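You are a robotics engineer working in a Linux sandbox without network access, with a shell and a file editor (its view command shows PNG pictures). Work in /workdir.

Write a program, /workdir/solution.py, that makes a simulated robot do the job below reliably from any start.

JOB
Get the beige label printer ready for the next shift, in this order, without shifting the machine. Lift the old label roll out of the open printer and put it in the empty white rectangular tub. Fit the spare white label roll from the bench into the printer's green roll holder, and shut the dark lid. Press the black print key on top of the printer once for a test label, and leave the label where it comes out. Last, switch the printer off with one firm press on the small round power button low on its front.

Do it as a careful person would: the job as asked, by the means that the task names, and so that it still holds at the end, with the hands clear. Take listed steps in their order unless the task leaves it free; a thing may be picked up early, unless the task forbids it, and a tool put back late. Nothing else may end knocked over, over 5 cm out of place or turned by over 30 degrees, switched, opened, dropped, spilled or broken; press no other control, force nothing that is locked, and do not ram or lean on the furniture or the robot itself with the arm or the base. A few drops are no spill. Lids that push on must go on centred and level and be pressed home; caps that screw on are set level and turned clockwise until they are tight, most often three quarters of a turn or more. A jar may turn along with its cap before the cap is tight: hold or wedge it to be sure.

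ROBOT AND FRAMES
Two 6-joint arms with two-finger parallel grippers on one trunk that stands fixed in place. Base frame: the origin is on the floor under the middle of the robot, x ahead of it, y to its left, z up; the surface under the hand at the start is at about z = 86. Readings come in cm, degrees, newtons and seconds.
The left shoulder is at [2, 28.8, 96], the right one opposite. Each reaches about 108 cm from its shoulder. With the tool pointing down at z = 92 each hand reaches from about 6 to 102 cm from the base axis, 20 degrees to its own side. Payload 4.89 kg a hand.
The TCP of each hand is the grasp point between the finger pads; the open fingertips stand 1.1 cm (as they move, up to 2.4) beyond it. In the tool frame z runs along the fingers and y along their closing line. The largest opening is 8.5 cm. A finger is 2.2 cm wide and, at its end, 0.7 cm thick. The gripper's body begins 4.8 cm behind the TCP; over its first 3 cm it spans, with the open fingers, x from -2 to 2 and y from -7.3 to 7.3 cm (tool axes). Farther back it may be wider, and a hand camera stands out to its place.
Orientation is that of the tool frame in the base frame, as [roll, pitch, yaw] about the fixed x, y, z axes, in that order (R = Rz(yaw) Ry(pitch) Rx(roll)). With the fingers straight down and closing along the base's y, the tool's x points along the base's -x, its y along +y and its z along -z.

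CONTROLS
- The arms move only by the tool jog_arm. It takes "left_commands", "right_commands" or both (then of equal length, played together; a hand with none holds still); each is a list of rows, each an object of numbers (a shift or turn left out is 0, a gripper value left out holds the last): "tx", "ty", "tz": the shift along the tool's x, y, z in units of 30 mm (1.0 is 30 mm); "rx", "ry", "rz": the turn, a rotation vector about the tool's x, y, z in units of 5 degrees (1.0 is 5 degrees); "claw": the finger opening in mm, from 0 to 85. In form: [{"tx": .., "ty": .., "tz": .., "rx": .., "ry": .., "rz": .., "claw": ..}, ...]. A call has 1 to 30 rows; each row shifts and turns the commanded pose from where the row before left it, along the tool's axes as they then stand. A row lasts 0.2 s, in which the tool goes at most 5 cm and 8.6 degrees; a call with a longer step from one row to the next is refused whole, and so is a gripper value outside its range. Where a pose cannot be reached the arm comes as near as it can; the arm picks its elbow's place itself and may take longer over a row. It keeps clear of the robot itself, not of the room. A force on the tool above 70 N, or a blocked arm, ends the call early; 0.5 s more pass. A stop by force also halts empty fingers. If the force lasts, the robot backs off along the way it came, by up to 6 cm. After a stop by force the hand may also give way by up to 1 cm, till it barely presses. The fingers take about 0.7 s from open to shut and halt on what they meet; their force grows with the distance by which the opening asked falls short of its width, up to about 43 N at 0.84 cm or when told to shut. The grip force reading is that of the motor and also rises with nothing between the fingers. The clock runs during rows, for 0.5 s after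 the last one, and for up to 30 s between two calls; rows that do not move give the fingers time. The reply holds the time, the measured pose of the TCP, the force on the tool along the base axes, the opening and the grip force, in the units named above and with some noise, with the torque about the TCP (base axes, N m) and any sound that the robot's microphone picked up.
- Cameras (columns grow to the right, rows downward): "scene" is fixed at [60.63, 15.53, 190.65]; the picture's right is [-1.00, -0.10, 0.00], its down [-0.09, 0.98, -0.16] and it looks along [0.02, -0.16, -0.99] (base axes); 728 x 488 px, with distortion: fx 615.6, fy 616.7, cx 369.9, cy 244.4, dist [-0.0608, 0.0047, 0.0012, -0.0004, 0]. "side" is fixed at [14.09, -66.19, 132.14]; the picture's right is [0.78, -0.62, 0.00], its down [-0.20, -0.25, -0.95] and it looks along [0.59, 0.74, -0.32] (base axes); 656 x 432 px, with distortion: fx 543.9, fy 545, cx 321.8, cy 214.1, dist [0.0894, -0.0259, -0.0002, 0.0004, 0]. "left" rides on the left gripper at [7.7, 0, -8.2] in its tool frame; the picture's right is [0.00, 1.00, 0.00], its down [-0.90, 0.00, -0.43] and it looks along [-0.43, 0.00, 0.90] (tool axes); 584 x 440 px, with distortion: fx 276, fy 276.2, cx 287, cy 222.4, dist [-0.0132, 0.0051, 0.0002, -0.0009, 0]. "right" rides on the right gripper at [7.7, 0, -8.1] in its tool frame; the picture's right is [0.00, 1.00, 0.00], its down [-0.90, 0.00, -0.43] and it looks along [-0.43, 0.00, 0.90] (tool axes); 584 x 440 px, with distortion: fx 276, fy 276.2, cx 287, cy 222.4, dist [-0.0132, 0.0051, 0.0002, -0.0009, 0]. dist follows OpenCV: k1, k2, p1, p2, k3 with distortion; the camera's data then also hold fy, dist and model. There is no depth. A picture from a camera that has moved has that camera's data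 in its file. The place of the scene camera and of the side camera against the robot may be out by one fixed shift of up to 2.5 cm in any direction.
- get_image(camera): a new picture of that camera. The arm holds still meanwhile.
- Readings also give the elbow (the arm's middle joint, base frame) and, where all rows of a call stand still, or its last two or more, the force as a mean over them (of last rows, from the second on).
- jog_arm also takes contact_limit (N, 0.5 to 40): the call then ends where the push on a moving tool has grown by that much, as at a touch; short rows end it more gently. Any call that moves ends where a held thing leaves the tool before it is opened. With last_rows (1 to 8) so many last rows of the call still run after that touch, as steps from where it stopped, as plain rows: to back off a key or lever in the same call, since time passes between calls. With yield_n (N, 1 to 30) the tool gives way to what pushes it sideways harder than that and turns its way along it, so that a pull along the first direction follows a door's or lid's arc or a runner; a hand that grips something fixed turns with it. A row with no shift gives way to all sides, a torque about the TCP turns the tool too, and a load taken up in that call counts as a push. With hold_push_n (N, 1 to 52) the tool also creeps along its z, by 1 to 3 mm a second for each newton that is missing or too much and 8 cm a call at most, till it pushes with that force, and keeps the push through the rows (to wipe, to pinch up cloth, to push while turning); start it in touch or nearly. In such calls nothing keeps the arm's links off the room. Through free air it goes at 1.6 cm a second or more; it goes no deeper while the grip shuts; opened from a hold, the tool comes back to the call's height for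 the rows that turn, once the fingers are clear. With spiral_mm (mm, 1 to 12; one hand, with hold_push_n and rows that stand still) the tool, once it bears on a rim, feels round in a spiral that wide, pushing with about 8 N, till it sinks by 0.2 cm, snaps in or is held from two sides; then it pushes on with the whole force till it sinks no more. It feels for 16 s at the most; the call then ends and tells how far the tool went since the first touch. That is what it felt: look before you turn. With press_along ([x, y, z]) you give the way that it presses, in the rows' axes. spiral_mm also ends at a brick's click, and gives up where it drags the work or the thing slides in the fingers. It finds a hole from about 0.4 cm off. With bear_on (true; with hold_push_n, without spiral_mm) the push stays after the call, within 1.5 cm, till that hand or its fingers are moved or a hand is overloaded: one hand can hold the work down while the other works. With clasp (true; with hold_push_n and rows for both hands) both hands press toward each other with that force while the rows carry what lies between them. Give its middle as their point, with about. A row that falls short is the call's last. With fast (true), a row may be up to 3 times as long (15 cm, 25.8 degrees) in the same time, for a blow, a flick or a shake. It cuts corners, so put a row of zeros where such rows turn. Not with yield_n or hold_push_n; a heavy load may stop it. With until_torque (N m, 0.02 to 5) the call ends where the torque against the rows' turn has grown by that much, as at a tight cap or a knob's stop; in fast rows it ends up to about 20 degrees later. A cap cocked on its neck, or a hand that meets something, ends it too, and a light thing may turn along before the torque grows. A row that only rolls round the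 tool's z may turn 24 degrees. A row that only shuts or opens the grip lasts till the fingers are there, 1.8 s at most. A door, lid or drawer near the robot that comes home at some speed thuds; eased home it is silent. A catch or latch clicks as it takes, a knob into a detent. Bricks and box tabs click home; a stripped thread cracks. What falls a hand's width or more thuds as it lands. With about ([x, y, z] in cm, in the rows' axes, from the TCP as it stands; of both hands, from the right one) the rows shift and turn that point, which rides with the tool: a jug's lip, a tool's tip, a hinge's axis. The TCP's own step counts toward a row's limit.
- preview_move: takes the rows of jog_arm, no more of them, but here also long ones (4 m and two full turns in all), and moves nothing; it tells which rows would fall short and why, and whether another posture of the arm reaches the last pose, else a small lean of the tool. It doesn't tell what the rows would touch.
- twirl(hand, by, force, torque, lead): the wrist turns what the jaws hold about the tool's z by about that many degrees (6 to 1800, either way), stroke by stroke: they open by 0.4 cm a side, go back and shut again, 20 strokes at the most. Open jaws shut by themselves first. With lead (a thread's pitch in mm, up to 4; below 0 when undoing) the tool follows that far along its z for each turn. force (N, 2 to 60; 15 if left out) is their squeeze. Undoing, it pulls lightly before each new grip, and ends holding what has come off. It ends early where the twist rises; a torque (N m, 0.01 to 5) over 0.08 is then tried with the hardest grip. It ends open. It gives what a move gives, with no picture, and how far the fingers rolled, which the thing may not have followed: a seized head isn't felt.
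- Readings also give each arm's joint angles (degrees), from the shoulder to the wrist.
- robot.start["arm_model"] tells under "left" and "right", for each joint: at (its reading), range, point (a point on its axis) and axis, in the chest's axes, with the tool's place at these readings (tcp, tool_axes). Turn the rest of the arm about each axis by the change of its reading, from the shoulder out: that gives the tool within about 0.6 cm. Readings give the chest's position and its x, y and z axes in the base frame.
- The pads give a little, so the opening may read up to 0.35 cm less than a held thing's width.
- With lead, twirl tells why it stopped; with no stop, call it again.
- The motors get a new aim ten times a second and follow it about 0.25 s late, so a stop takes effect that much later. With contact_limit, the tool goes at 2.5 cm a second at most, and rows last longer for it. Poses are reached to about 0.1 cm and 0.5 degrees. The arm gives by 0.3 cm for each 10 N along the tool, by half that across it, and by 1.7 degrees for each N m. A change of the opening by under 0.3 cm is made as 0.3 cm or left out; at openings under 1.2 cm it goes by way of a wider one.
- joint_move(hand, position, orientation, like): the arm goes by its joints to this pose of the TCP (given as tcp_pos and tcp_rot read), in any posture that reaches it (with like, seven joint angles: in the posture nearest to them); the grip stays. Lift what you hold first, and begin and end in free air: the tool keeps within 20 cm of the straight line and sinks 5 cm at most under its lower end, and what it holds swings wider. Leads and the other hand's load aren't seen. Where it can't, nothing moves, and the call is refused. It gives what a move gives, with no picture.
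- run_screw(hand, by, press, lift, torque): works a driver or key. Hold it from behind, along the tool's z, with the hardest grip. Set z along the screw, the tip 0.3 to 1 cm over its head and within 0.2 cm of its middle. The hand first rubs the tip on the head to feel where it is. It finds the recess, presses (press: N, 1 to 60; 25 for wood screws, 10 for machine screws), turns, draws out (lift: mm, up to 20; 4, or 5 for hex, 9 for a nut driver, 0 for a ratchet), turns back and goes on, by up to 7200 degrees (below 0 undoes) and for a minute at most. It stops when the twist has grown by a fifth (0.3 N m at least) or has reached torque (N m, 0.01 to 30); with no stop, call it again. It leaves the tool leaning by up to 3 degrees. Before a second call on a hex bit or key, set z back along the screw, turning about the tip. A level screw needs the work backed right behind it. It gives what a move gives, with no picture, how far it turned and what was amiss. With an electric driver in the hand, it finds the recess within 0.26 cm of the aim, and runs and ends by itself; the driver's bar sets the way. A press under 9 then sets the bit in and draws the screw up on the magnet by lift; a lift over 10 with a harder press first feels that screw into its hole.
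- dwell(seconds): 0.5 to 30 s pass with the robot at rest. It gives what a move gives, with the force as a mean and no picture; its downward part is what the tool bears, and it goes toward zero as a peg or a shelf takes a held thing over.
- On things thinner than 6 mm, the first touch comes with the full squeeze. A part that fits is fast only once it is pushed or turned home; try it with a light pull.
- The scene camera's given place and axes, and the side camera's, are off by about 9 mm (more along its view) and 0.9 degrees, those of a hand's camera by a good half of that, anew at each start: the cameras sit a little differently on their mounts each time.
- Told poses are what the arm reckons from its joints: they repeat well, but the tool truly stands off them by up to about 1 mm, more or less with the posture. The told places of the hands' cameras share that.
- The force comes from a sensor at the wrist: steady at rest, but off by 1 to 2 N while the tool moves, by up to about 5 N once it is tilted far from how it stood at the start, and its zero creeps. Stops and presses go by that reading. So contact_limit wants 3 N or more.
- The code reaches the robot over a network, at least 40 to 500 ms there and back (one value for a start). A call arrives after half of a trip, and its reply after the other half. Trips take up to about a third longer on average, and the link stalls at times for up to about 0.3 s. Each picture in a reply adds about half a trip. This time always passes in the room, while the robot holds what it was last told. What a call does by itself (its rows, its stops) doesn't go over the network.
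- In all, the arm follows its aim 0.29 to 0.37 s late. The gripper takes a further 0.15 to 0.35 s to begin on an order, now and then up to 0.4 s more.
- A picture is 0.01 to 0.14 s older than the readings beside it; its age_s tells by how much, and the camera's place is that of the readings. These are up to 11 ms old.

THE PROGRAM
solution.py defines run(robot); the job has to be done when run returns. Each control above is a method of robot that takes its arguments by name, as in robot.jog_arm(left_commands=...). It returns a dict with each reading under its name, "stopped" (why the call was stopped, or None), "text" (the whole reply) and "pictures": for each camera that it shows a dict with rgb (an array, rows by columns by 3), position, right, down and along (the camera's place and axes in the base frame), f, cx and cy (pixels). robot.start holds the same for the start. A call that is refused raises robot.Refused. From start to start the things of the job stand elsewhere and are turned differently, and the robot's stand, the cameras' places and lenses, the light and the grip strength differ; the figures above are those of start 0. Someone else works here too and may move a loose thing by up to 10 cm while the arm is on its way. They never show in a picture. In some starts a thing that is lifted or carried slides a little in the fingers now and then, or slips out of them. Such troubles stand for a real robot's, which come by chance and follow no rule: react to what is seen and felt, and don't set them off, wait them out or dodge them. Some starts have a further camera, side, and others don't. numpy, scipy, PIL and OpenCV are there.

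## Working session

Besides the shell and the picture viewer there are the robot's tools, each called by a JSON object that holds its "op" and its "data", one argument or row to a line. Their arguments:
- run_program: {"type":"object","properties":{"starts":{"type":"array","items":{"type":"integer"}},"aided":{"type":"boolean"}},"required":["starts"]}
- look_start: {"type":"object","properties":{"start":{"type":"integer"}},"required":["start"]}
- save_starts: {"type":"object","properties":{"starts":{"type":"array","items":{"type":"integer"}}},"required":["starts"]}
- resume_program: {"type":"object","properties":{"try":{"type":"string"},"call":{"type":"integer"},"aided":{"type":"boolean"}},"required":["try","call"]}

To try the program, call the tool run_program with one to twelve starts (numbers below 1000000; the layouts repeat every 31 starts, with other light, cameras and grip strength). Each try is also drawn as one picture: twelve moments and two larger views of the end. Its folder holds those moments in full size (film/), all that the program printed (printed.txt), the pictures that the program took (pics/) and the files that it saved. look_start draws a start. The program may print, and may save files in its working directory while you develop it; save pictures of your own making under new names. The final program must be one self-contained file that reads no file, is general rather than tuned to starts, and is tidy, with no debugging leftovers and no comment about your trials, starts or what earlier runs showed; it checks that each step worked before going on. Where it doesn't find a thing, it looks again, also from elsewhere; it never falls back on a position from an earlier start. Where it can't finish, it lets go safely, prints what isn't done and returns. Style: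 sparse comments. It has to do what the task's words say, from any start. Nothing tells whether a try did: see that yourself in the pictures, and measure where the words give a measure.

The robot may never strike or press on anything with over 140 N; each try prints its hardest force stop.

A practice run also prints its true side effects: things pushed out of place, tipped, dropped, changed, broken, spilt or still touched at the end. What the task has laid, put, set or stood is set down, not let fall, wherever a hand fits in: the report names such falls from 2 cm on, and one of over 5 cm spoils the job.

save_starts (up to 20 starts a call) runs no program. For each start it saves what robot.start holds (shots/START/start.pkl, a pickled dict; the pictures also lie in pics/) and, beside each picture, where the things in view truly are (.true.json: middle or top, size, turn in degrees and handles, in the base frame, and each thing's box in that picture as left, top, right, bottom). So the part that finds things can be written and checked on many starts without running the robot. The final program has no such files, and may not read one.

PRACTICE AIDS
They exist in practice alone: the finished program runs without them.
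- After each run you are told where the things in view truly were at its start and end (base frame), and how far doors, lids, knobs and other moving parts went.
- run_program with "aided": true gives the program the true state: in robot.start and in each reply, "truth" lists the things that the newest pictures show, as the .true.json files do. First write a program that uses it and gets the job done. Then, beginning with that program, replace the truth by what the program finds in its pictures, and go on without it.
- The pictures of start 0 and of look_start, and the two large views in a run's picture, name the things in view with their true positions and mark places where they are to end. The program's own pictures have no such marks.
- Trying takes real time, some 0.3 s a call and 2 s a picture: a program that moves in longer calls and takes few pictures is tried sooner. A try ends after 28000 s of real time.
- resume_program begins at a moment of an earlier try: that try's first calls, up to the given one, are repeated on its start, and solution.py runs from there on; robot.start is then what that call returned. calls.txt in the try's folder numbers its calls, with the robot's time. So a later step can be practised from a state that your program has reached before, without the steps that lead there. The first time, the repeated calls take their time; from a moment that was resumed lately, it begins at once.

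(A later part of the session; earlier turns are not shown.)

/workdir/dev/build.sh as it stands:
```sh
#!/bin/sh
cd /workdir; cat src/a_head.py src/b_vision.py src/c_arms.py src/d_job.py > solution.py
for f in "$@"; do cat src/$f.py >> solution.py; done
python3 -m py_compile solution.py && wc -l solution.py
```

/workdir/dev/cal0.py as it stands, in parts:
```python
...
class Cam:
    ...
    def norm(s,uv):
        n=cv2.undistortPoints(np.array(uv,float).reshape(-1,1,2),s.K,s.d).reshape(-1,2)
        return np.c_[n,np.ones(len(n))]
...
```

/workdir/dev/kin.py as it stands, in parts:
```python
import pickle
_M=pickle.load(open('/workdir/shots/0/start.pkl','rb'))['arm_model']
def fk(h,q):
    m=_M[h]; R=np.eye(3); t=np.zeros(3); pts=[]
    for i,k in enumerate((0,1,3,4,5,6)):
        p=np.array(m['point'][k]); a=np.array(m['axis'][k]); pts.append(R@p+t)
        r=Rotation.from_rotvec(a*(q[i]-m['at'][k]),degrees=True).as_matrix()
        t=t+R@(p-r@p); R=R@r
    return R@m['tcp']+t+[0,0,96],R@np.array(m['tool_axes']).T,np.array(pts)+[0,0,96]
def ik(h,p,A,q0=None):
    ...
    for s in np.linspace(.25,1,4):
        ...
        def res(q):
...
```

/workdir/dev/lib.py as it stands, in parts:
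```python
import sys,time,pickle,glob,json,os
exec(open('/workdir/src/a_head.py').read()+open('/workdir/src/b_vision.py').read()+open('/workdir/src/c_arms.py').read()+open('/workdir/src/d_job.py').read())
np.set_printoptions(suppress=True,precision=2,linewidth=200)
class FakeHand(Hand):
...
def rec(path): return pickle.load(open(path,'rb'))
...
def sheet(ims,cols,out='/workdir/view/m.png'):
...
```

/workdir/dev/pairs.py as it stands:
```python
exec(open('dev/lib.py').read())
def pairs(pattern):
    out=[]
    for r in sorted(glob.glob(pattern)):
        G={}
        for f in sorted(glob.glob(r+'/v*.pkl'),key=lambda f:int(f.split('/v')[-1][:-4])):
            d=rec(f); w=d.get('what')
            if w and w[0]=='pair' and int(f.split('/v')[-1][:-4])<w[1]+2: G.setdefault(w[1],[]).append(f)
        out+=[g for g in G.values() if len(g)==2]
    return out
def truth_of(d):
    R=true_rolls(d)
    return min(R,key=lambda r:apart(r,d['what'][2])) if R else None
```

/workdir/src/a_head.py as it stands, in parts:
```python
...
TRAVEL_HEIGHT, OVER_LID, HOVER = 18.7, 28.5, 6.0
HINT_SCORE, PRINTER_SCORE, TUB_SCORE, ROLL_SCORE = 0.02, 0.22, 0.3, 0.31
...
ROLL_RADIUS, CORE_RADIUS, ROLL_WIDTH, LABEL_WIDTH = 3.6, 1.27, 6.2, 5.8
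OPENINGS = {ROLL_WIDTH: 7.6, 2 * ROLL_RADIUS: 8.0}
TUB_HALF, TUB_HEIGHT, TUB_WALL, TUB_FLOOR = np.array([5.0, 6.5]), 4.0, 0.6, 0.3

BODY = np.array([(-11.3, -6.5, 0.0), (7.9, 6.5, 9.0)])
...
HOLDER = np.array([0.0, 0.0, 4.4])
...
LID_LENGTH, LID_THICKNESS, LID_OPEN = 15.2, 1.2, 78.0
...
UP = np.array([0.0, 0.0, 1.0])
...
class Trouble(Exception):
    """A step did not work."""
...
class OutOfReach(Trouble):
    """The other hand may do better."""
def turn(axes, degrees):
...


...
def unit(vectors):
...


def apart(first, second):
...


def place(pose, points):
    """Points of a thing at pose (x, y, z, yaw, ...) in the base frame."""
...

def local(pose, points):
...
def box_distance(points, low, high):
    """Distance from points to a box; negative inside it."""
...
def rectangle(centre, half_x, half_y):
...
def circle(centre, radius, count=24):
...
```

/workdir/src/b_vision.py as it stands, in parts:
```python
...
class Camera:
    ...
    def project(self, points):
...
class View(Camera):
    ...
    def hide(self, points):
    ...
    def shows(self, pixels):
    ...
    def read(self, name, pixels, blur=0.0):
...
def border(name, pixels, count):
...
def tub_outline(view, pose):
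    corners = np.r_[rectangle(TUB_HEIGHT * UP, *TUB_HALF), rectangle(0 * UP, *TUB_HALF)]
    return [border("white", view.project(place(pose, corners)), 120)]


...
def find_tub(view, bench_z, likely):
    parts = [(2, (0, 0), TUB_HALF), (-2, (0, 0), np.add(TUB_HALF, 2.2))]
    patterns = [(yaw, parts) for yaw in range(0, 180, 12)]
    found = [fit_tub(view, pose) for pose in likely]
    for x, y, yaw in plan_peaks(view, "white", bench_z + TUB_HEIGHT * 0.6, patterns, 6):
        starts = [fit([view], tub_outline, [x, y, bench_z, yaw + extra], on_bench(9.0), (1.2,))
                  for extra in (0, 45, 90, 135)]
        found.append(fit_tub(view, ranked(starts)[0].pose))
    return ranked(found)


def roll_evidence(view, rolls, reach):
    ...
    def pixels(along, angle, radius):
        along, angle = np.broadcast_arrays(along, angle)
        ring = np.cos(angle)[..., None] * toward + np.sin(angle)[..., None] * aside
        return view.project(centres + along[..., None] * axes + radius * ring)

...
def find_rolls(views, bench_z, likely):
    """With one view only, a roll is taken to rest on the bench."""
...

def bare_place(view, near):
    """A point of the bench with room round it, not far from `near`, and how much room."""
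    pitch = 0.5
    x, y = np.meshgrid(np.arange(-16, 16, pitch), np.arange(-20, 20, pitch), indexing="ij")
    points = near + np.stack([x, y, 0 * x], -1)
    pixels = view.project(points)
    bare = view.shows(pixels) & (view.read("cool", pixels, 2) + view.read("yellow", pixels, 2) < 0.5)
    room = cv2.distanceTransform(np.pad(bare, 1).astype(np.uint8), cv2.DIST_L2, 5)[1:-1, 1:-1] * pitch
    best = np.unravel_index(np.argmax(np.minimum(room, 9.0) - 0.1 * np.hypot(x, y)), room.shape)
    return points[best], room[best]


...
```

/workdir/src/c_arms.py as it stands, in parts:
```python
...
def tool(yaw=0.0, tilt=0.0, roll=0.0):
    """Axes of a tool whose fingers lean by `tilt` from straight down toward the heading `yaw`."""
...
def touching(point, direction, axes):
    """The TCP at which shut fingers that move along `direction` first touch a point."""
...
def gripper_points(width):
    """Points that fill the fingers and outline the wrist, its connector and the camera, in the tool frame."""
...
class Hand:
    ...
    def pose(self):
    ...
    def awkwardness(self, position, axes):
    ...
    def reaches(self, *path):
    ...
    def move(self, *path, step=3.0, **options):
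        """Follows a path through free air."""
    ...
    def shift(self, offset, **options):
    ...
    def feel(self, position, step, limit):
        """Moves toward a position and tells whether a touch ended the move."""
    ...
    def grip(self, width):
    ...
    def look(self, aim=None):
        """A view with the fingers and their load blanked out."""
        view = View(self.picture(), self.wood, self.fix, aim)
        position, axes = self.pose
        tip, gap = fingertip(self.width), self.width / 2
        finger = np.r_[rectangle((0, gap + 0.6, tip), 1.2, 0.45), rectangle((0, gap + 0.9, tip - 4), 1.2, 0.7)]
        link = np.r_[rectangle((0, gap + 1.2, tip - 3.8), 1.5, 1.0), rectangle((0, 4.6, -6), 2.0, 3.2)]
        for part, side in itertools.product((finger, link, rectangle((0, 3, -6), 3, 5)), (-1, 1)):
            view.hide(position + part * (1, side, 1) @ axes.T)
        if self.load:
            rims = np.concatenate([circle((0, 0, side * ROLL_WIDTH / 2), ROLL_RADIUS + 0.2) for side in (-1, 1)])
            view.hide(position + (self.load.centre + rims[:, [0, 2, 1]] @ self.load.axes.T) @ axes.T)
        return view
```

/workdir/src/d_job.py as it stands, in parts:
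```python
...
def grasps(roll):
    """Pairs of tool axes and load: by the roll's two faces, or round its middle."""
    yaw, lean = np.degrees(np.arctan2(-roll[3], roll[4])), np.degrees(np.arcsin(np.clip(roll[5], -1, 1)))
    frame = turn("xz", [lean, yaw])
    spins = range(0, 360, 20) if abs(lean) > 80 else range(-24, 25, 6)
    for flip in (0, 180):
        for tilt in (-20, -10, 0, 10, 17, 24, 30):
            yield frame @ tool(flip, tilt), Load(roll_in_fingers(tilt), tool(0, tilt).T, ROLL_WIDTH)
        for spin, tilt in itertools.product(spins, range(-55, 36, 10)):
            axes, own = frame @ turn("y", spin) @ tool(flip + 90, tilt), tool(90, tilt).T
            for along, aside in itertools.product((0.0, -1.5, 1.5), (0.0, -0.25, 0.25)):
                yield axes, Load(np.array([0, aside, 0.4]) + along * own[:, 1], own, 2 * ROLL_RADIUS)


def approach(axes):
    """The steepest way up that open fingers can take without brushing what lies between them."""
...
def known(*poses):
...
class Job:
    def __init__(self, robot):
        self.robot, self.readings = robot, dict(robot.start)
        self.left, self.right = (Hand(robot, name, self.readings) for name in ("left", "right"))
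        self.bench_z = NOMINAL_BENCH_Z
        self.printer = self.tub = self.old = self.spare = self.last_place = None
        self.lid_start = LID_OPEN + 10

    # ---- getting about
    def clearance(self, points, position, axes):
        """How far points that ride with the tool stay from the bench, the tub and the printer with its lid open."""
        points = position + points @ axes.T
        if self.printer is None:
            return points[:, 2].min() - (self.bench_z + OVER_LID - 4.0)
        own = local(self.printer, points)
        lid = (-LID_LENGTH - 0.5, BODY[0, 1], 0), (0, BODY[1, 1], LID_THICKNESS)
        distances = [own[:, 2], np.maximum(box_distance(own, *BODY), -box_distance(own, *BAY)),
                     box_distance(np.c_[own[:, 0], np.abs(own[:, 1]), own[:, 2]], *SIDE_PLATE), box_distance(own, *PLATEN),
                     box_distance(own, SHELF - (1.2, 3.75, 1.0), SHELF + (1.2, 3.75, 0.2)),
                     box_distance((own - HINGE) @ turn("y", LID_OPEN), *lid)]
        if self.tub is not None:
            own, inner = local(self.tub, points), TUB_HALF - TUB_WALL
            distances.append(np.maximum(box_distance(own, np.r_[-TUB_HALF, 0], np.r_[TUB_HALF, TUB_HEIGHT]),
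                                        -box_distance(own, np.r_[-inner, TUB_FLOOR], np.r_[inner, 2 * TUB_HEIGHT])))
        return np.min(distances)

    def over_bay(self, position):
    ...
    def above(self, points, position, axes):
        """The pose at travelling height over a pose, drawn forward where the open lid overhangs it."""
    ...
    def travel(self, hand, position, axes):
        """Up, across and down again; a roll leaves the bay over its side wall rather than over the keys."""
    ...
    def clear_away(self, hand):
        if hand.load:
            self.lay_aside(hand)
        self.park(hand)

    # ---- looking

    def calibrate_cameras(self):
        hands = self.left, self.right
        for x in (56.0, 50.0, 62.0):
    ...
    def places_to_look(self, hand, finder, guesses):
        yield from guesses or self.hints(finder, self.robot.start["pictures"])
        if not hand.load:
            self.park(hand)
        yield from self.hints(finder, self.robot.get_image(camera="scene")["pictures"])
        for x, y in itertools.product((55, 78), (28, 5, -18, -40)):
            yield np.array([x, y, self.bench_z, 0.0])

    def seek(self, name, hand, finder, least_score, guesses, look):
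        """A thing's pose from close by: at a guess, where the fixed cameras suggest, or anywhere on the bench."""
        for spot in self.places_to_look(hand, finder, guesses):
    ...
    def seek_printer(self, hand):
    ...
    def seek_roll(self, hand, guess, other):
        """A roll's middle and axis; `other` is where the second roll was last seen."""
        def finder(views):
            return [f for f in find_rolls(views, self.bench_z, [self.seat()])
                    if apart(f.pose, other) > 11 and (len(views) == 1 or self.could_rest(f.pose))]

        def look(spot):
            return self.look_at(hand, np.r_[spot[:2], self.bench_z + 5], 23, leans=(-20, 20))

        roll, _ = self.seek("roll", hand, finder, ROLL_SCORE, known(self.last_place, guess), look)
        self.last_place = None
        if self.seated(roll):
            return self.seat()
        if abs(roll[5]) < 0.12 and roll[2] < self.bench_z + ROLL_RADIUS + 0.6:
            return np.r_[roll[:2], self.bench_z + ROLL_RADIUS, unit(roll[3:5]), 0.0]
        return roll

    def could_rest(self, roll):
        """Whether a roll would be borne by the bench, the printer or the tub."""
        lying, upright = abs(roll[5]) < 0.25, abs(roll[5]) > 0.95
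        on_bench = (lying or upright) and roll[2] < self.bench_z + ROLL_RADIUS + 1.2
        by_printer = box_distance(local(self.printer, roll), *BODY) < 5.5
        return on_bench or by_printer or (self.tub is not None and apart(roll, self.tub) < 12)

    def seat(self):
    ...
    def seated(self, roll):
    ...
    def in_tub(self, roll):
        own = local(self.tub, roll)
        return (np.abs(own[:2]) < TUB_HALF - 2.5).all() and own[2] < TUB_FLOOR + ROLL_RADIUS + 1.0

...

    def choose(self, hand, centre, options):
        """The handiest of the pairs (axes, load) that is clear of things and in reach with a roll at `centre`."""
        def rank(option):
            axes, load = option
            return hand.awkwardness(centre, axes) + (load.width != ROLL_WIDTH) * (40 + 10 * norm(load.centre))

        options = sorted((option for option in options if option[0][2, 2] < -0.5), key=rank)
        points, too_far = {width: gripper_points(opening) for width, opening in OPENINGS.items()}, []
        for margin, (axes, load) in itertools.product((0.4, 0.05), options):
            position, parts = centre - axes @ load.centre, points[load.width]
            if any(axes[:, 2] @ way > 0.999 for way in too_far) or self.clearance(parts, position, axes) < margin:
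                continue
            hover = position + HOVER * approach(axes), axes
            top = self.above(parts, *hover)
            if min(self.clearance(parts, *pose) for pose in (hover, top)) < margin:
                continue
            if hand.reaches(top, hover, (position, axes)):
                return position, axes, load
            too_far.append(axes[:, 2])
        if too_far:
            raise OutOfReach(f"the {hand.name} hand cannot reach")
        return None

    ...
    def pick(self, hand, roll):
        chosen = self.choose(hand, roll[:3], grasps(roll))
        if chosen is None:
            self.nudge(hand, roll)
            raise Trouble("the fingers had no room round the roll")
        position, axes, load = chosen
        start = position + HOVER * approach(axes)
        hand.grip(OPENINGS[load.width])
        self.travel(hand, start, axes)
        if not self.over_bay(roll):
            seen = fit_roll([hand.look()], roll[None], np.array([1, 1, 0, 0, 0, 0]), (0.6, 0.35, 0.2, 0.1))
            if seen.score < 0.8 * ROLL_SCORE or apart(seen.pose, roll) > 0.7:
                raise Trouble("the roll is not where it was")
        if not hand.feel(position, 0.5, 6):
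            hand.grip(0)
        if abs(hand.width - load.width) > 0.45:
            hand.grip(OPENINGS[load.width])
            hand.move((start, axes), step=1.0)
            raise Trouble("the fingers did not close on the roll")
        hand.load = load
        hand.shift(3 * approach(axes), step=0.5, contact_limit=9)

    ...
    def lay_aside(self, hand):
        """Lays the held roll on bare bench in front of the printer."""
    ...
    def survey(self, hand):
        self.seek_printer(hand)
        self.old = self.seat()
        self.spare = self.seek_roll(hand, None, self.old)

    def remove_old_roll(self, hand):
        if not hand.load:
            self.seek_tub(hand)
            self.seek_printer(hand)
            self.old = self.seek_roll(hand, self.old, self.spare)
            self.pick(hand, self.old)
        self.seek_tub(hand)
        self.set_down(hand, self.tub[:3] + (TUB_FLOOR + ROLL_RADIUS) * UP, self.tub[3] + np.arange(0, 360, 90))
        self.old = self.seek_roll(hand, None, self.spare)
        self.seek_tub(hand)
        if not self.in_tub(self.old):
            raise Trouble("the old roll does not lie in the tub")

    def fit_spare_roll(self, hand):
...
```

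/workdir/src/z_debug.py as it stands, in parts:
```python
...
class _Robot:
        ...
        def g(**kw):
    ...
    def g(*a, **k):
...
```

```bash
cd /workdir && cat > dev/dg.py <<'E'
import sys,re,glob
import numpy as np
np.set_printoptions(suppress=True,precision=1,linewidth=200)
def arr(s): return np.array([float(x) for x in re.split(r'[ ,]+',s.strip(' []')) if x])
for r in sorted(sum((glob.glob('runs/'+p) for p in sys.argv[1:]),[])):
    L=open(r+'/log.txt').read().split('\n'); P=None; out=[]; on=False; last=None; prev=None
    for l in L:
        m=re.search(r'nter (\[[^]]*\])',l)
        if m and P is None: P=arr(m[1])+[2.5,0,-4.7]
        if 'DROP' in l or 'held thing lef' in l and not on:
            on=True; p=arr(re.search(r'(\[-?\d+\.\d+, [^]]*\])',l)[1]); out.append(f"\n  {'drop' if 'DROP' in l else 'SLIP'}@{p-P}")
        if 'find_rolls' in l and on:
            m=re.search(r'(\[[^]]*\]) s([-0-9.]+)',l); last=arr(m[1]); a=last[3:]*np.sign(last[4]+1e-9)
            last=f"{last[:3]-P}y{np.degrees(np.arctan2(-a[0],a[1])):.0f}l{np.degrees(np.arcsin(np.clip(a[2],-1,1))):.0f}"
        if '== nudge' in l: out.append(f" {last} N")
        if '== lay_aside' in l: out.append(" ASIDE")
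        if 'choose:' in l and on and last:
            out.append(f" {last} G{l.split()[-1]}" if last!=prev else " g"); prev=last; last=None
        if '!!' in l and on and 'no room round' not in l and 'slipped' not in l: out.append(' !'+l.split('!! ')[1][:22])
        if ' 7 [9]' in l and on: out.append(' ok'); on=False
        if 'Traceback' in l: out.append('CRASH')
    print(r[9:],re.sub(r' +',' ',''.join(out)).replace('[ ','['))
E
python3 dev/dg.py '018_*'
```

```text
start30 
 drop@[-13.9 -20.6 19. ] [-16. -16.6 5.1]y29l38 G6.2 ok
 drop@[-0.4 -0.1 17. ] [-0.7 -0.3 6.4]y1l47 N [-0.6 -0.3 6.5]y1l47 N [-0.6 -0.3 6.5]y-0l47 N [-0.5 -0.3 6.5]y0l47 N [-0.4 -0.3 6.5]y-1l47 N [-0.1 -0.3 6.5]y-0l46 G7.2 ok ASIDE
start36 
 drop@[-2.8 -11.9 18.9] [1.8 -15.2 3.2]y45l90 G7.2 ok
 drop@[-11.9 10.6 18.7] [-12.6 13.2 3.5]y-2l1 G6.2 ok
start39 
 drop@[-0.4 -7.2 18.7] [-0.6 0.2 6.6]y0l-49 N [-0.6 0.2 6.5]y-0l-49 N [-0.5 0.2 6.5]y-0l-49 N [-0.5 0.2 6.5]y-0l-48 N [-0.5 0.2 6.5]y-1l-48 N [-0.5 0.2 6.6]y-0l-47 N [-0.5 0.2 6.5]y-0l-48 N [-0.4 0.2 6.6]y-0l-47 N !the right hand cannot 
start40 
 drop@[-0.7 -0.2 18.6] [-0. -0.2 4.4]y-1l-1 G6.2 ok
 drop@[-17.7 15.9 18.7] [-17.2 16.8 3.7]y-2l0 G6.2 ok
start41 
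 drop@[-0.6 -9. 18.7] [-0.8 0.3 6.5]y-0l-47 N [-0.6 0.3 6.5]y-0l-47 N [-0.4 0.3 6.6]y-1l-46 N [-0.2 0.3 6.6]y-1l-46 G7.2 ok
 drop@[-0.4 -0.1 15.4] [0.1 -0.2 4.5]y-1l-0 G6.2 ok
start42 
 drop@[-2.3 -12.5 18.9] [1.4 -11.8 3.2]y-90l-90 G7.2 ok
 drop@[-1.7 1.4 18.7] [-0.8 0. 6.5]y1l49 N [-0.8 -0. 6.5]y0l49 N [-0.8 -0. 6.6]y1l49 N [-0.7 -0. 6.5]y-0l49 N [-0.7 -0. 6.5]y-1l49 N [-0.7 -0. 6.5]y0l49 N [-0.7 -0. 6.5]y-0l49 N [-0.6 -0.1 6.5]y-0l49 N [-0.5 -0.1 6.5]y1l48 N
start43 
 drop@[-1. -7.4 18.7] [1.1 0.2 6.6]y-2l-46 G7.2 ok
 drop@[-0.2 -0.1 18.7] [0.1 -0.1 6.5]y0l49 G7.2 ok ASIDE
 SLIP@[-23.2 -5.5 19.7] [-16.3 -14.4 3.6]y-72l1 G6.2 ok
start44 
 drop@[-1.2 -12.9 18.7] [0.3 -13.4 3.1]y45l90 G7.2 ok
 drop@[-0.2 -0.2 17. ] [-1.7 -0.5 6.6]y0l41 N [-0.5 -0.5 6.6]y1l42 N [-0.1 -0.5 6.6]y0l43 G7.2 ok ASIDE
start45 
 drop@[-0.9 -5.4 18.7] [0.6 0. 4.5]y1l1 G6.2 ok
 drop@[-1.7 1.2 18.7] [-0.3 -0.3 6.6]y1l48 G7.2 ok ASIDE
 SLIP@[-2.6 0.8 18.5] [-0.4 -0.2 6.6]y-0l49 N [-0.3 -0.2 6.6]y0l49 G7.2 ok ASIDE
 SLIP@[-24.2 -10.3 8.7] [-5.9 -13.6 3.6]y-5l1 G6.2 ok
start46 
 drop@[-3.4 -14.2 18.9] [-2.1 -11.4 3.7]y2l1 G7.2 ok
 drop@[-6.2 5.2 18.7] [-7.3 12. 3.3]y-45l-90 G7.2 !the fingers did not cl [-7.4 11.9 3.3]y-45l-90 G7.2 !the fingers did not cl [-7.4 11.9 3.2]y45l90 G7.2 !the fingers did not cl [-7.4 11.9 3.3]y-63l-90 G7.2 !the fingers did not cl [-7.4 11.9 3.2]y-63l-90 G7.2 !the fingers did not cl [-7.4 11.9 3.3]y-63l-90 G7.2 !the fingers did not cl [-7.4 12. 3.2]y-63l-90 G7.2 !the fingers did not cl [-7.4 11.9 3.2]y-90l-90 G7.2 !the fingers did not cl [-7.4 12. 3.2]y-45l-90 G7.2 !the fingers did not cl
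start47 
 drop@[-6.9 -29.7 19.4] [-0.6 -23.3 3.6]y18l-2 G6.2 ok
 drop@[-1.8 1.2 18.8] [-0.5 -0.2 6.5]y0l46 N [0. -0.3 6.6]y0l46 G7.2 ok ASIDE
start48 
 drop@[-8.4 -20.4 19. ] [-6.4 -16.7 3.6]y3l-0 G6.2 ok
 drop@[-11.9 10.6 18.8] [-13.5 15.1 3.7]y-1l0 G6.2 ok
```

```bash
cd /workdir && grep -A14 "fit_spare_roll t" runs/018_start46/log.txt | sed -n '16,30p' | sed 's/   */ /g' | cut -c1-170; echo; grep -B7 "held thing lef" runs/018_start45/log.txt | grep -v find_ | sed 's/   */ /g' | cut -c1-150 | tail -16;  grep -A8 "== nudge" runs/018_start39/log.txt | head -6 | sed 's/   */ /g' | cut -c1-150
cat > dev/t24.py <<'E'
exec(open('dev/lib.py').read())
ims=[]
for a in sys.argv[1:]:
    d=rec(f'runs/{a}.pkl'); ims.append(d['pic']['rgb'][:330,60:524,::-1])
sheet(ims,3)
E
grep " v[0-9]" runs/018_start46/log.txt | sed -n '24,30p' | cut -c1-100; grep " v[0-9]" runs/018_start39/log.txt | sed -n '8,12p' | cut -c1-100
```

```text
--
== fit_spare_roll t 229.9 call 127
 v31 #131 left [ 80.89 14.84 106.18] | roll [77.4, 27.0, 89.1] 29.0
 find_printer: [84.74 14.93 86. -0.12] s0.67 | [ 86.79 25.98 86. -21.13] s0.01
 v32 #134 left [ 80.48 25.23 104.74] | 
 v33 #137 left [ 80.38 15.4 104.69] | 
 find_rolls: [77.44 26.99 89.18 -0.02 -0.02 1. ] s0.50 | [76.54 11.95 92.82 -1. 0.01 -0.08] s0.14
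 v34 #141 left [ 79.27 32.02 104.74] | 
 v35 #144 left [ 79.26 21.99 104.64] | 
 find_rolls: [77.4 27.01 89.26 0.01 0.01 -1. ] s0.51 | [73.95 40.72 90.38 0.02 -0.67 -0.74] s0.15
 choose: [77.22 27.16 89.59] z[ 0.45 -0.36 -0.81] y[0.64 0.77 0.01] [0. 0. 0.4] 7.2
 #146 t263.7 left 1 [] -> [79.27, 21.94, 104.75] F[-0.1, -1.0, 0.7] w8.04 
 v36 #149 left [77.16 27.13 95.54] | 
 fit_roll: [77.36 27.07 89.26 0.01 0.01 -1. ] s0.42
 #150 t270.9 left 13 [6] -> [77.2, 27.11, 95.5] F[-2.5, -2.1, 2.3] w8.07 stopped in row 3 (left hand): the force on the too 

 choose: [84.52 15.62 94.14] z[ 0.17 0.22 -0.96] y[ 0.98 -0.14 0.14] [-1.23 -0.25 1.26] 7.2
 #157 t208.5 left 1 [] -> [84.77, 11.19, 104.65] F[0.0, -1.4, -0.1] w7.99 
 #160 t217.6 left 14 [6] -> [84.4, 15.7, 94.16] F[-0.5, -1.0, 0.5] w7.99 
 #161 t219.5 left 1 [] -> [84.42, 15.7, 94.19] F[-0.1, -1.0, 0.3] w7.2 
 #163 t223.2 left 7 [9] -> [84.03, 15.8, 97.2] F[-0.6, -0.2, 0.4] w6.8 
== lay_aside t 223.2 call 163
 #165 t224.8 left 23 [] -> [82.1, 15.84, 104.55] F[0.2, -0.8, 0.1] w1.57 stopped in row 5 (left hand): the held thing left 
--
 #198 t276.7 left 14 [6] -> [84.56, 15.9, 94.13] F[-0.4, 0.4, 1.0] w8.05 
 #199 t278.6 left 1 [] -> [84.55, 15.92, 94.16] F[0.1, 0.7, 1.3] w7.16 
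 #201 t281.6 left 7 [9] -> [83.98, 15.98, 97.02] F[-0.2, 0.2, -1.0] w7.16 
== lay_aside t 281.6 call 201
 v41 #204 left [ 64.55 14.91 107.32] | roll [63.7, 14.9, 105.5] -179.0
 bare_place: (array([60.24, 2.92, 85.99]), np.float32(8.098449))
 choose: [60.43 4.74 89.87] z[ 0.14 -0.82 -0.56] y[-0.97 0. -0.24] [0.86 0.25 1.63] 7.2
 #207 t293.0 left 19 [6] -> [60.47, 4.72, 94.71] F[0.8, 3.0, 0.6] w2.03 stopped in row 8 (left hand): the held thing left 
== nudge t 97.5 call 77
 #79 t105.5 right 1 [] -> [80.99, 5.15, 104.73] F[-0.1, 0.4, 0.9] w0.0 
 #82 t111.1 right 19 [3] -> [78.46, 10.38, 99.79] F[-0.2, 0.8, 1.9] w0.0 stopped in row 11 (right hand): the force on the t 
 #83 t113.2 right 7 [4] -> [80.04, 9.85, 99.78] F[-0.7, 1.0, 1.4] w0.0 
 !! the fingers had no room round the roll
== remove_old_roll t 114.6 call 84
 v34 #141 left [ 79.27  32.02 104.74] | 
 v35 #144 left [ 79.26  21.99 104.64] | 
 v36 #149 left [77.16 27.13 95.54] | 
 v37 #156 left [ 80.94  14.89 106.2 ] | roll [77.3, 26.9, 89.1] 49.0
 v38 #159 left [ 79.21  32.   104.74] | 
 v39 #162 left [ 79.15  21.99 104.67] | 
 v40 #167 left [77.13 27.08 95.62] | 
 v18 #57 right [ 58.69 -30.35 105.53] | roll [79.1, 10.2, 92.5] -90.0
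 v19 #60 right [ 75.92   9.95 106.28] | 
 v20 #65 right [ 77.85   7.81 104.87] | 
 v21 #68 right [ 81.18  -2.15 104.69] | 
 v22 #74 right [ 74.49  14.84 104.68] | 
```

```bash
cd /workdir && python3 dev/t24.py 018_start46/v34 018_start46/v35 018_start46/v36 018_start39/v22 018_start39/v23 018_start45/v41
```

```text
(no output)
```

View /workdir/view/m.png

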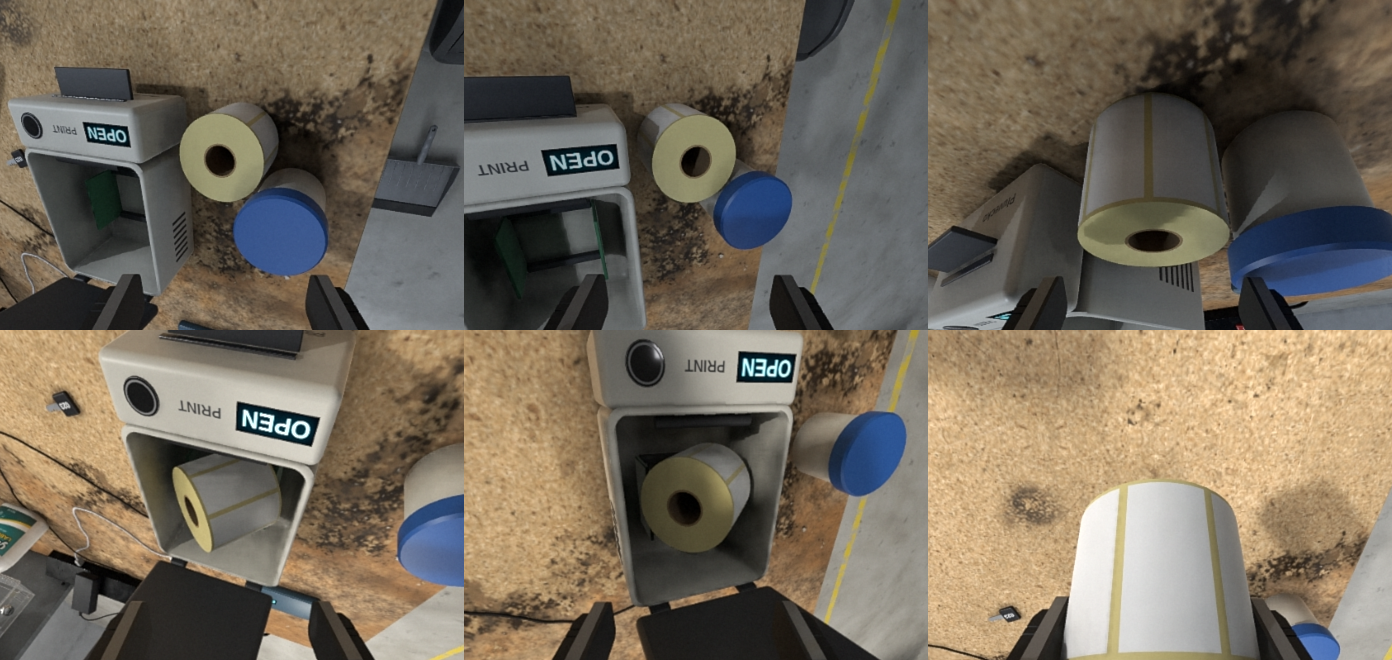

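```bash
cd /workdir && python3 - <<'E'
s=open('src/a_head.py').read()
s=s.rstrip('\n')+'''


def box_corners(low, high):
    return np.array(list(itertools.product(*zip(low, high))))


def rims(roll, radius=ROLL_RADIUS):
    """Points round both ends of a roll, whose pose is its middle and its axis."""
    frame = Rotation.align_vectors([roll[3:]], [UP])[0].as_matrix()
    return roll[:3] + np.concatenate([circle(side * ROLL_WIDTH / 2 * UP, radius, 48) for side in (-1, 1)]) @ frame.T


'''
open('src/a_head.py','w').write(s)

s=open('src/c_arms.py').read()
old=s[s.index('            rims = np.concatenate'):s.index('        return view')]
s=s.replace(old,'''            roll = np.r_[position + axes @ self.load.centre, axes @ self.load.axes[:, 1]]
            view.hide(rims(roll, ROLL_RADIUS + 0.2))
''')
open('src/c_arms.py','w').write(s)

s=open('src/b_vision.py').read()
s=s.replace('''    corners = np.r_[rectangle(TUB_HEIGHT * UP, *TUB_HALF), rectangle(0 * UP, *TUB_HALF)]
    return [border("white", view.project(place(pose, corners)), 120)]''','''    return [border("white", view.project(place(pose, box_corners(*TUB))), 120)]''')
s=s.replace('''def bare_place(view, near):''','''def may_be_in_things(views, points):
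    """Which points lie in front of something in one view, and in front of bare bench in none."""
    thing = bare = np.zeros(len(points), bool)
    for view in views:
        pixels = view.project(points)
        shown, other = view.shows(pixels), view.read("cool", pixels, 2) > 0.7
        thing, bare = thing | shown & other, bare | shown & ~other
    return thing & ~bare


def bare_place(view, near):''')
open('src/b_vision.py','w').write(s)
s=open('src/a_head.py').read()
s=s.replace('''TUB_HALF, TUB_HEIGHT, TUB_WALL, TUB_FLOOR = np.array([5.0, 6.5]), 4.0, 0.6, 0.3
''','''TUB = np.array([(-5.0, -6.5, 0.0), (5.0, 6.5, 4.0)])
TUB_HOLLOW = np.array([(-4.4, -5.9, 0.3), (4.4, 5.9, 8.0)])
''')
open('src/a_head.py','w').write(s)
s=open('src/b_vision.py').read()
s=s.replace('parts = [(2, (0, 0), TUB_HALF), (-2, (0, 0), np.add(TUB_HALF, 2.2))]','parts = [(2, (0, 0), TUB[1, :2]), (-2, (0, 0), TUB[1, :2] + 2.2)]').replace('bench_z + TUB_HEIGHT * 0.6','bench_z + TUB[1, 2] * 0.6')
open('src/b_vision.py','w').write(s)

s=open('src/d_job.py').read()
s=s.replace('''            own, inner = local(self.tub, points), TUB_HALF - TUB_WALL
            distances.append(np.maximum(box_distance(own, np.r_[-TUB_HALF, 0], np.r_[TUB_HALF, TUB_HEIGHT]),
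                                        -box_distance(own, np.r_[-inner, TUB_FLOOR], np.r_[inner, 2 * TUB_HEIGHT])))
''','''            own = local(self.tub, points)
            distances.append(np.maximum(box_distance(own, *TUB), -box_distance(own, *TUB_HOLLOW)))
''')
s=s.replace("return (np.abs(own[:2]) < TUB_HALF - 2.5).all() and own[2] < TUB_FLOOR + ROLL_RADIUS + 1.0","return (np.abs(own[:2]) < TUB[1, :2] - 2.5).all() and own[2] < ROLL_RADIUS + 1.3")
s=s.replace("self.tub[:3] + (TUB_FLOOR + ROLL_RADIUS) * UP","self.tub[:3] + (TUB_HOLLOW[0, 2] + ROLL_RADIUS) * UP")
s=s.replace("range(-55, 36, 10)","range(-65, 36, 10)").replace("(0.0, -1.5, 1.5), (0.0, -0.25, 0.25)","(0.0, -1.2, 1.2, -2.2, 2.2), (0.0, -0.25, 0.25)")
old=s[s.index('    def choose(self'):s.index('        position, axes, load = chosen\n        start')]
new='''    def choose(self, hand, centre, options, doubtful=lambda points, position, axes: False):
        """The handiest of the pairs (axes, load) that is clear of things and in reach with a roll at `centre`."""
        def rank(option):
            axes, load = option
            return hand.awkwardness(centre, axes) + (load.width != ROLL_WIDTH) * (40 + 10 * norm(load.centre))

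        options = sorted((option for option in options if option[0][2, 2] < -0.4), key=rank)
        points, too_far = {width: gripper_points(opening) for width, opening in OPENINGS.items()}, []
        for choosy, margin, (axes, load) in itertools.product((True, False), (0.4, 0.05), options):
            position, parts = centre - axes @ load.centre, points[load.width]
            if any(axes[:, 2] @ way > 0.999 for way in too_far) or self.clearance(parts, position, axes) < margin:
                continue
            hover = position + HOVER * approach(axes), axes
            top = self.above(parts, *hover)
            if min(self.clearance(parts, *pose) for pose in (hover, top)) < margin:
                continue
            if choosy and doubtful(parts, position, axes):
                continue
            if hand.reaches(top, hover, (position, axes)):
                return position, axes, load
            too_far.append(axes[:, 2])
        if too_far:
            raise OutOfReach(f"the {hand.name} hand cannot reach")
        return None

    def nudge(self, hand, roll):
        """Pushes a roll, as low as the fingers can get, toward the middle of the bay or away from the printer."""
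        offset = (self.seat()[:3] - roll[:3]) * (1, 1, 0)
        if self.over_bay(roll):
            way = turn("z", self.printer[3])[:, 0]
            way, stroke = way * np.copysign(1, offset @ way), min(abs(offset @ way) + 1.2, 3.5)
        else:
            way, stroke = -unit(offset), 3.5
        axes, points, edge = tool(self.printer[3], 20, 90), gripper_points(0), rims(roll)
        for point in sorted(edge[edge[:, 2] > roll[2]], key=lambda p: p @ way):
            start = touching(point - 0.3 * UP, way, axes) - 0.5 * way
            if min(self.clearance(points, start + distance * way, axes) for distance in (0, stroke)) > 0.25:
                break
        else:
            return
        if not hand.reaches((start + 4 * UP, axes), (start + stroke * way, axes)):
            raise OutOfReach(f"the {hand.name} hand cannot reach")
        hand.grip(0)
        self.travel(hand, start + 4 * UP, axes)
        hand.feel(start, 0.3, 3)
        hand.feel(hand.pose[0] + stroke * way, 0.2, 5)
        hand.shift(4 * UP - way)

    def grasp_for(self, hand, roll, views):
        """Avoids grasps that failed before, and places where the views show other things than the known ones."""
        def doubtful(points, position, axes):
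            points = position + points @ axes.T
            low = points[points[:, 2] < self.bench_z + 9]
            failed = any(norm(position - p) < 3 and abs(axes[:, 1] @ a[:, 1]) > 0.95 for p, a in self.failed_grasps)
            return failed or may_be_in_things(views, low).sum() > 8

        for view in views:
            view.hide(rims(roll, ROLL_RADIUS + 0.3))
            view.hide(place(self.printer, box_corners(BODY[0] - 0.5, BODY[1] + 0.5)))
            view.hide(place(self.tub, box_corners(TUB[0] - 0.5, TUB[1] + 0.5)))
        return self.choose(hand, roll[:3], grasps(roll), doubtful)

    def pick(self, hand, roll, views):
        chosen = self.grasp_for(hand, roll, views)
        if chosen is None:
            self.nudge(hand, roll)
            raise Trouble("the fingers had no room round the roll")
'''
s=s.replace(old,new)
s=s.replace('''            hand.move((start, axes), step=1.0)
''','''            hand.move((start, axes), step=1.0)
            self.failed_grasps.append((position, axes))
''')
s=s.replace("        self.lid_start = LID_OPEN + 10\n","        self.lid_start, self.failed_grasps = LID_OPEN + 10, []\n")
old=s[s.index('        roll, _ = self.seek("roll"'):s.index('    def could_rest')]
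s=s.replace(old,'''        roll, views = self.seek("roll", hand, finder, ROLL_SCORE, known(self.last_place, guess), look)
        self.last_place = None
        if self.seated(roll):
            roll = self.seat()
        elif abs(roll[5]) < 0.12 and roll[2] < self.bench_z + ROLL_RADIUS + 0.6:
            roll = np.r_[roll[:2], self.bench_z + ROLL_RADIUS, unit(roll[3:5]), 0.0]
        return roll, views

''')
s=s.replace('''"""A roll's middle and axis; `other` is where the second roll was last seen."""''','''"""A roll's pose and the views of it; `other` is where the second roll was last seen."""''')
s=s.replace("self.spare = self.seek_roll(hand, None, self.old)","self.spare, _ = self.seek_roll(hand, None, self.old)")
s=s.replace("self.old = self.seek_roll(hand, None, self.spare)","self.old, _ = self.seek_roll(hand, None, self.spare)")
s=s.replace('''            self.old = self.seek_roll(hand, self.old, self.spare)
            self.pick(hand, self.old)
''','''            self.old, views = self.seek_roll(hand, self.old, self.spare)
            self.pick(hand, self.old, views)
''')
s=s.replace('''        if not hand.load:
            self.seek_printer(hand)
            self.spare = self.seek_roll(hand, self.spare, self.old)
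            self.pick(hand, self.spare)
        if hand.load.width != ROLL_WIDTH:
            self.lay_aside(hand)
            return self.fit_spare_roll(hand)
''','''        if hand.load:
            self.lay_aside(hand)
        self.seek_printer(hand)
        self.spare, views = self.seek_roll(hand, self.spare, self.old)
        self.pick(hand, self.spare, views)
        if hand.load.width != ROLL_WIDTH:
            raise Trouble("the roll has to be taken again by its faces")
''')
open('src/d_job.py','w').write(s)
E
grep -n "TUB_H[AE]\|TUB_FLOOR\|TUB_WALL" src/[a-d]*.py
cat > dev/t25.py <<'E'
exec(open('dev/pairs.py').read()); exec(open('dev/kin.py').read())
from multiprocessing import Pool
cv2.setNumThreads(1)
class R: start=pickle.load(open('shots/0/start.pkl','rb'))
def one(g):
    D=[rec(f) for f in g]; t=truth_of(D[1]); d=D[0]
    if t is None or apart(t,d['what'][2])>4 or d['tub'] is None: return
    j=Job(R); j.printer,j.tub,j.bench_z=d['printer'],d['tub'],d['bench']
    if apart(t,j.tub)<3 and 'tub' not in sys.argv or norm(t[:3]-j.seat()[:3])<1 and d['hand']=='left': return
    h=j.left if d['hand']=='left' else j.right
    h.reaches=lambda *p:all(ik(h.name,*q)[1]<.1 for q in (p[-1],))
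    V=[FakeHand(d).look(d['what'][2]) for d in D]
    roll=[f for f in find_rolls(V,j.bench_z,[j.seat()]) if apart(f.pose,t)<3][0].pose
    key=(g[0].split('/')[1],*np.round(t[:2]/1.5))
    t0=time.time()
    try: c=j.grasp_for(h,roll,V); dt=time.time()-t0; c0=j.choose(h,roll[:3],grasps(roll))
    except OutOfReach: return key,f"{g[0][9:-4]} FAR {local(j.printer,roll)}"
    if c is None: return key,f"{g[0][9:-4]} none {local(j.printer,roll)} {dt:.0f}s"
    p=c[0]+gripper_points(OPENINGS[c[2].width])@c[1].T; n=may_be_in_things(V,p[p[:,2]<j.bench_z+9]).sum()
    same=np.allclose(c[1],c0[1])
    if same and c[2].width==6.2 and n==0: return key,None
    return key,f"{g[0][9:-4]} {local(j.printer,roll).round(1)} w{c[2].width} z{c[1][:,2]} y{c[1][:,1]} {c[2].centre.round(1)} n{n} {'' if same else 'CHANGED'} {dt:.0f}s"
G=[g for p in sys.argv[1:] for g in pairs(p)]
with Pool(2) as P: O=[o for o in P.map(one,G,1) if o]
seen=set()
for k,s in O:
    if s and k not in seen: print(s)
    seen.add(k)
print(len(O))
E
time timeout 560 python3 dev/t25.py 'runs/018_start4[2467]' 'runs/018_start3[69]'
```

```text
start42/v20 [  1.3 -11.6   3.3] w7.2 z[ 0.27  0.33 -0.9 ] y[-0.79  0.61 -0.01] [0.  0.  0.4] n0  0s
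start42/v28 [-17.4  16.1   3.5] w7.2 z[ 0.21 -0.08 -0.98] y[ 0.98 -0.    0.21] [0.  0.  0.4] n0 CHANGED 0s
start44/v20 [  0.3 -13.4   3.2] w7.2 z[ 0.35  0.24 -0.91] y[-0.59  0.81 -0.01] [0.  0.  0.4] n0  0s
start44/v28 [-17.4  16.1   3.6] w7.2 z[ 0.21 -0.08 -0.97] y[ 0.98 -0.    0.21] [0.  0.  0.4] n0 CHANGED 0s
start44/v32 none [-1.72 -0.38  6.6 ] 13s
start46/v20 [ -2.1 -11.5   3.6] w7.2 z[ 0.1   0.1  -0.99] y[-0.99 -0.03 -0.1 ] [0.  0.  0.4] n0  0s
start46/v28 [-17.5  16.1   3.6] w7.2 z[ 0.21 -0.09 -0.97] y[ 0.98 -0.01  0.21] [0.  0.  0.4] n0 CHANGED 0s
start46/v34 [-7.4 12.1  3.3] w7.2 z[-0.2  -0.36 -0.91] y[ 0.87 -0.49  0.01] [ 0.5 -0.   1.5] n6 CHANGED 2s
start47/v30 [-17.4  16.    3.6] w7.2 z[ 0.21 -0.08 -0.97] y[ 0.98 -0.01  0.21] [0.  0.  0.4] n0 CHANGED 0s
start47/v34 [-0.5 -0.2  6.5] w7.2 z[ 0.15  0.01 -0.99] y[-0.98  0.15 -0.14] [1.6 0.2 2. ] n0  4s
start47/v37 [-0.  -0.3  6.6] w7.2 z[ 0.22 -0.01 -0.98] y[-0.95  0.21 -0.22] [0.8 0.2 1.2] n0  4s
start36/v22 [  1.7 -15.1   3.2] w7.2 z[ 0.39  0.18 -0.9 ] y[-0.45  0.89 -0.01] [0.  0.  0.4] n0  0s
start36/v30 [-17.4  16.1   3.5] w7.2 z[ 0.21 -0.08 -0.98] y[ 0.98 -0.01  0.21] [0.  0.  0.4] n0 CHANGED 0s
51
real	4m19.414s
user	8m26.743s
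sys	0m1.607s
```

```bash
cd /workdir && python3 - <<'E'
s=open('src/b_vision.py').read()
old=s[s.index('def may_be_in_things'):s.index('def bare_place')]
s=s.replace(old,'''def may_be_in_things(views, points):
    """Which points lie in front of something other than the bench in every view."""
    pixels = [view.project(points) for view in views]
    return np.all([view.shows(p) & (view.read("cool", p, 2) > 0.7) for view, p in zip(views, pixels)], axis=0)


''')
open('src/b_vision.py','w').write(s)
s=open('src/d_job.py').read()
s=s.replace("may_be_in_things(views, low).sum() > 8","may_be_in_things(views, low).sum() > 3")
open('src/d_job.py','w').write(s)
s=open('dev/t25.py').read()
s=s.replace("*np.round(t[:2]/1.5))","*np.round(t[:3]/1.5))")
s=s.replace("G=[g for p in sys.argv[1:] for g in pairs(p)]","""G=[];K=set()
for p in sys.argv[1:]:
  for g in pairs(p):
    d=rec(g[1]); t=truth_of(d)
    if t is None or apart(t,d['what'][2])>4 or d['tub'] is None: continue
    k=(g[0].split('/')[1],*np.round(t[:3]/1.5))
    if k not in K and norm(local(d['printer'],t)-HOLDER)>1: G.append(g)
    K.add(k)""")
open('dev/t25.py','w').write(s)
E
time timeout 570 python3 dev/t25.py 'runs/018_start4[12467]' 'runs/018_start3[09]' 'runs/017_*'
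```

```text
start41/v22 none [-0.92  0.28  6.53] 12s
start42/v20 [  1.3 -11.6   3.3] w7.2 z[ 0.27  0.33 -0.9 ] y[-0.79  0.61 -0.01] [0.  0.  0.4] n0  0s
start42/v32 none [-0.91 -0.14  6.54] 12s
start44/v20 [  0.3 -13.4   3.2] w7.2 z[ 0.35  0.24 -0.91] y[-0.59  0.81 -0.01] [0.  0.  0.4] n0  0s
start44/v32 none [-1.72 -0.38  6.6 ] 12s
start44/v35 [-0.5 -0.4  6.6] w7.2 z[ 0.15 -0.07 -0.99] y[-0.98  0.13 -0.16] [1.6 0.2 2. ] n0  4s
start46/v20 [ -2.1 -11.5   3.6] w7.2 z[ 0.1   0.1  -0.99] y[-0.99 -0.03 -0.1 ] [0.  0.  0.4] n0  0s
start46/v34 [-7.4 12.1  3.3] w7.2 z[-0.2  -0.36 -0.91] y[ 0.87 -0.49  0.01] [ 0.5 -0.   1.5] n3 CHANGED 2s
start47/v34 [-0.5 -0.2  6.5] w7.2 z[ 0.15  0.01 -0.99] y[-0.98  0.15 -0.14] [1.6 0.2 2. ] n0  4s
start47/v37 [-0.  -0.3  6.6] w7.2 z[ 0.22 -0.01 -0.98] y[-0.95  0.21 -0.22] [0.8 0.2 1.2] n0  3s
start30/v35 none [-0.72 -0.15  6.48] 12s
start30/v44 [-0.6 -0.1  6.5] w7.2 z[ 0.15  0.02 -0.99] y[-0.98  0.15 -0.14] [1.6 0.2 2. ] n0  4s
start39/v22 [-0.7  0.2  6.5] w7.2 z[ 0.15 -0.05 -0.99] y[0.98 0.16 0.14] [ 1.6 -0.3  2. ] n0  4s
36
real	2m0.075s
user	3m54.949s
sys	0m0.875s
```

```bash
cd /workdir && dev/build.sh z_debug z_drop
```

```text
1218 solution.py
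```

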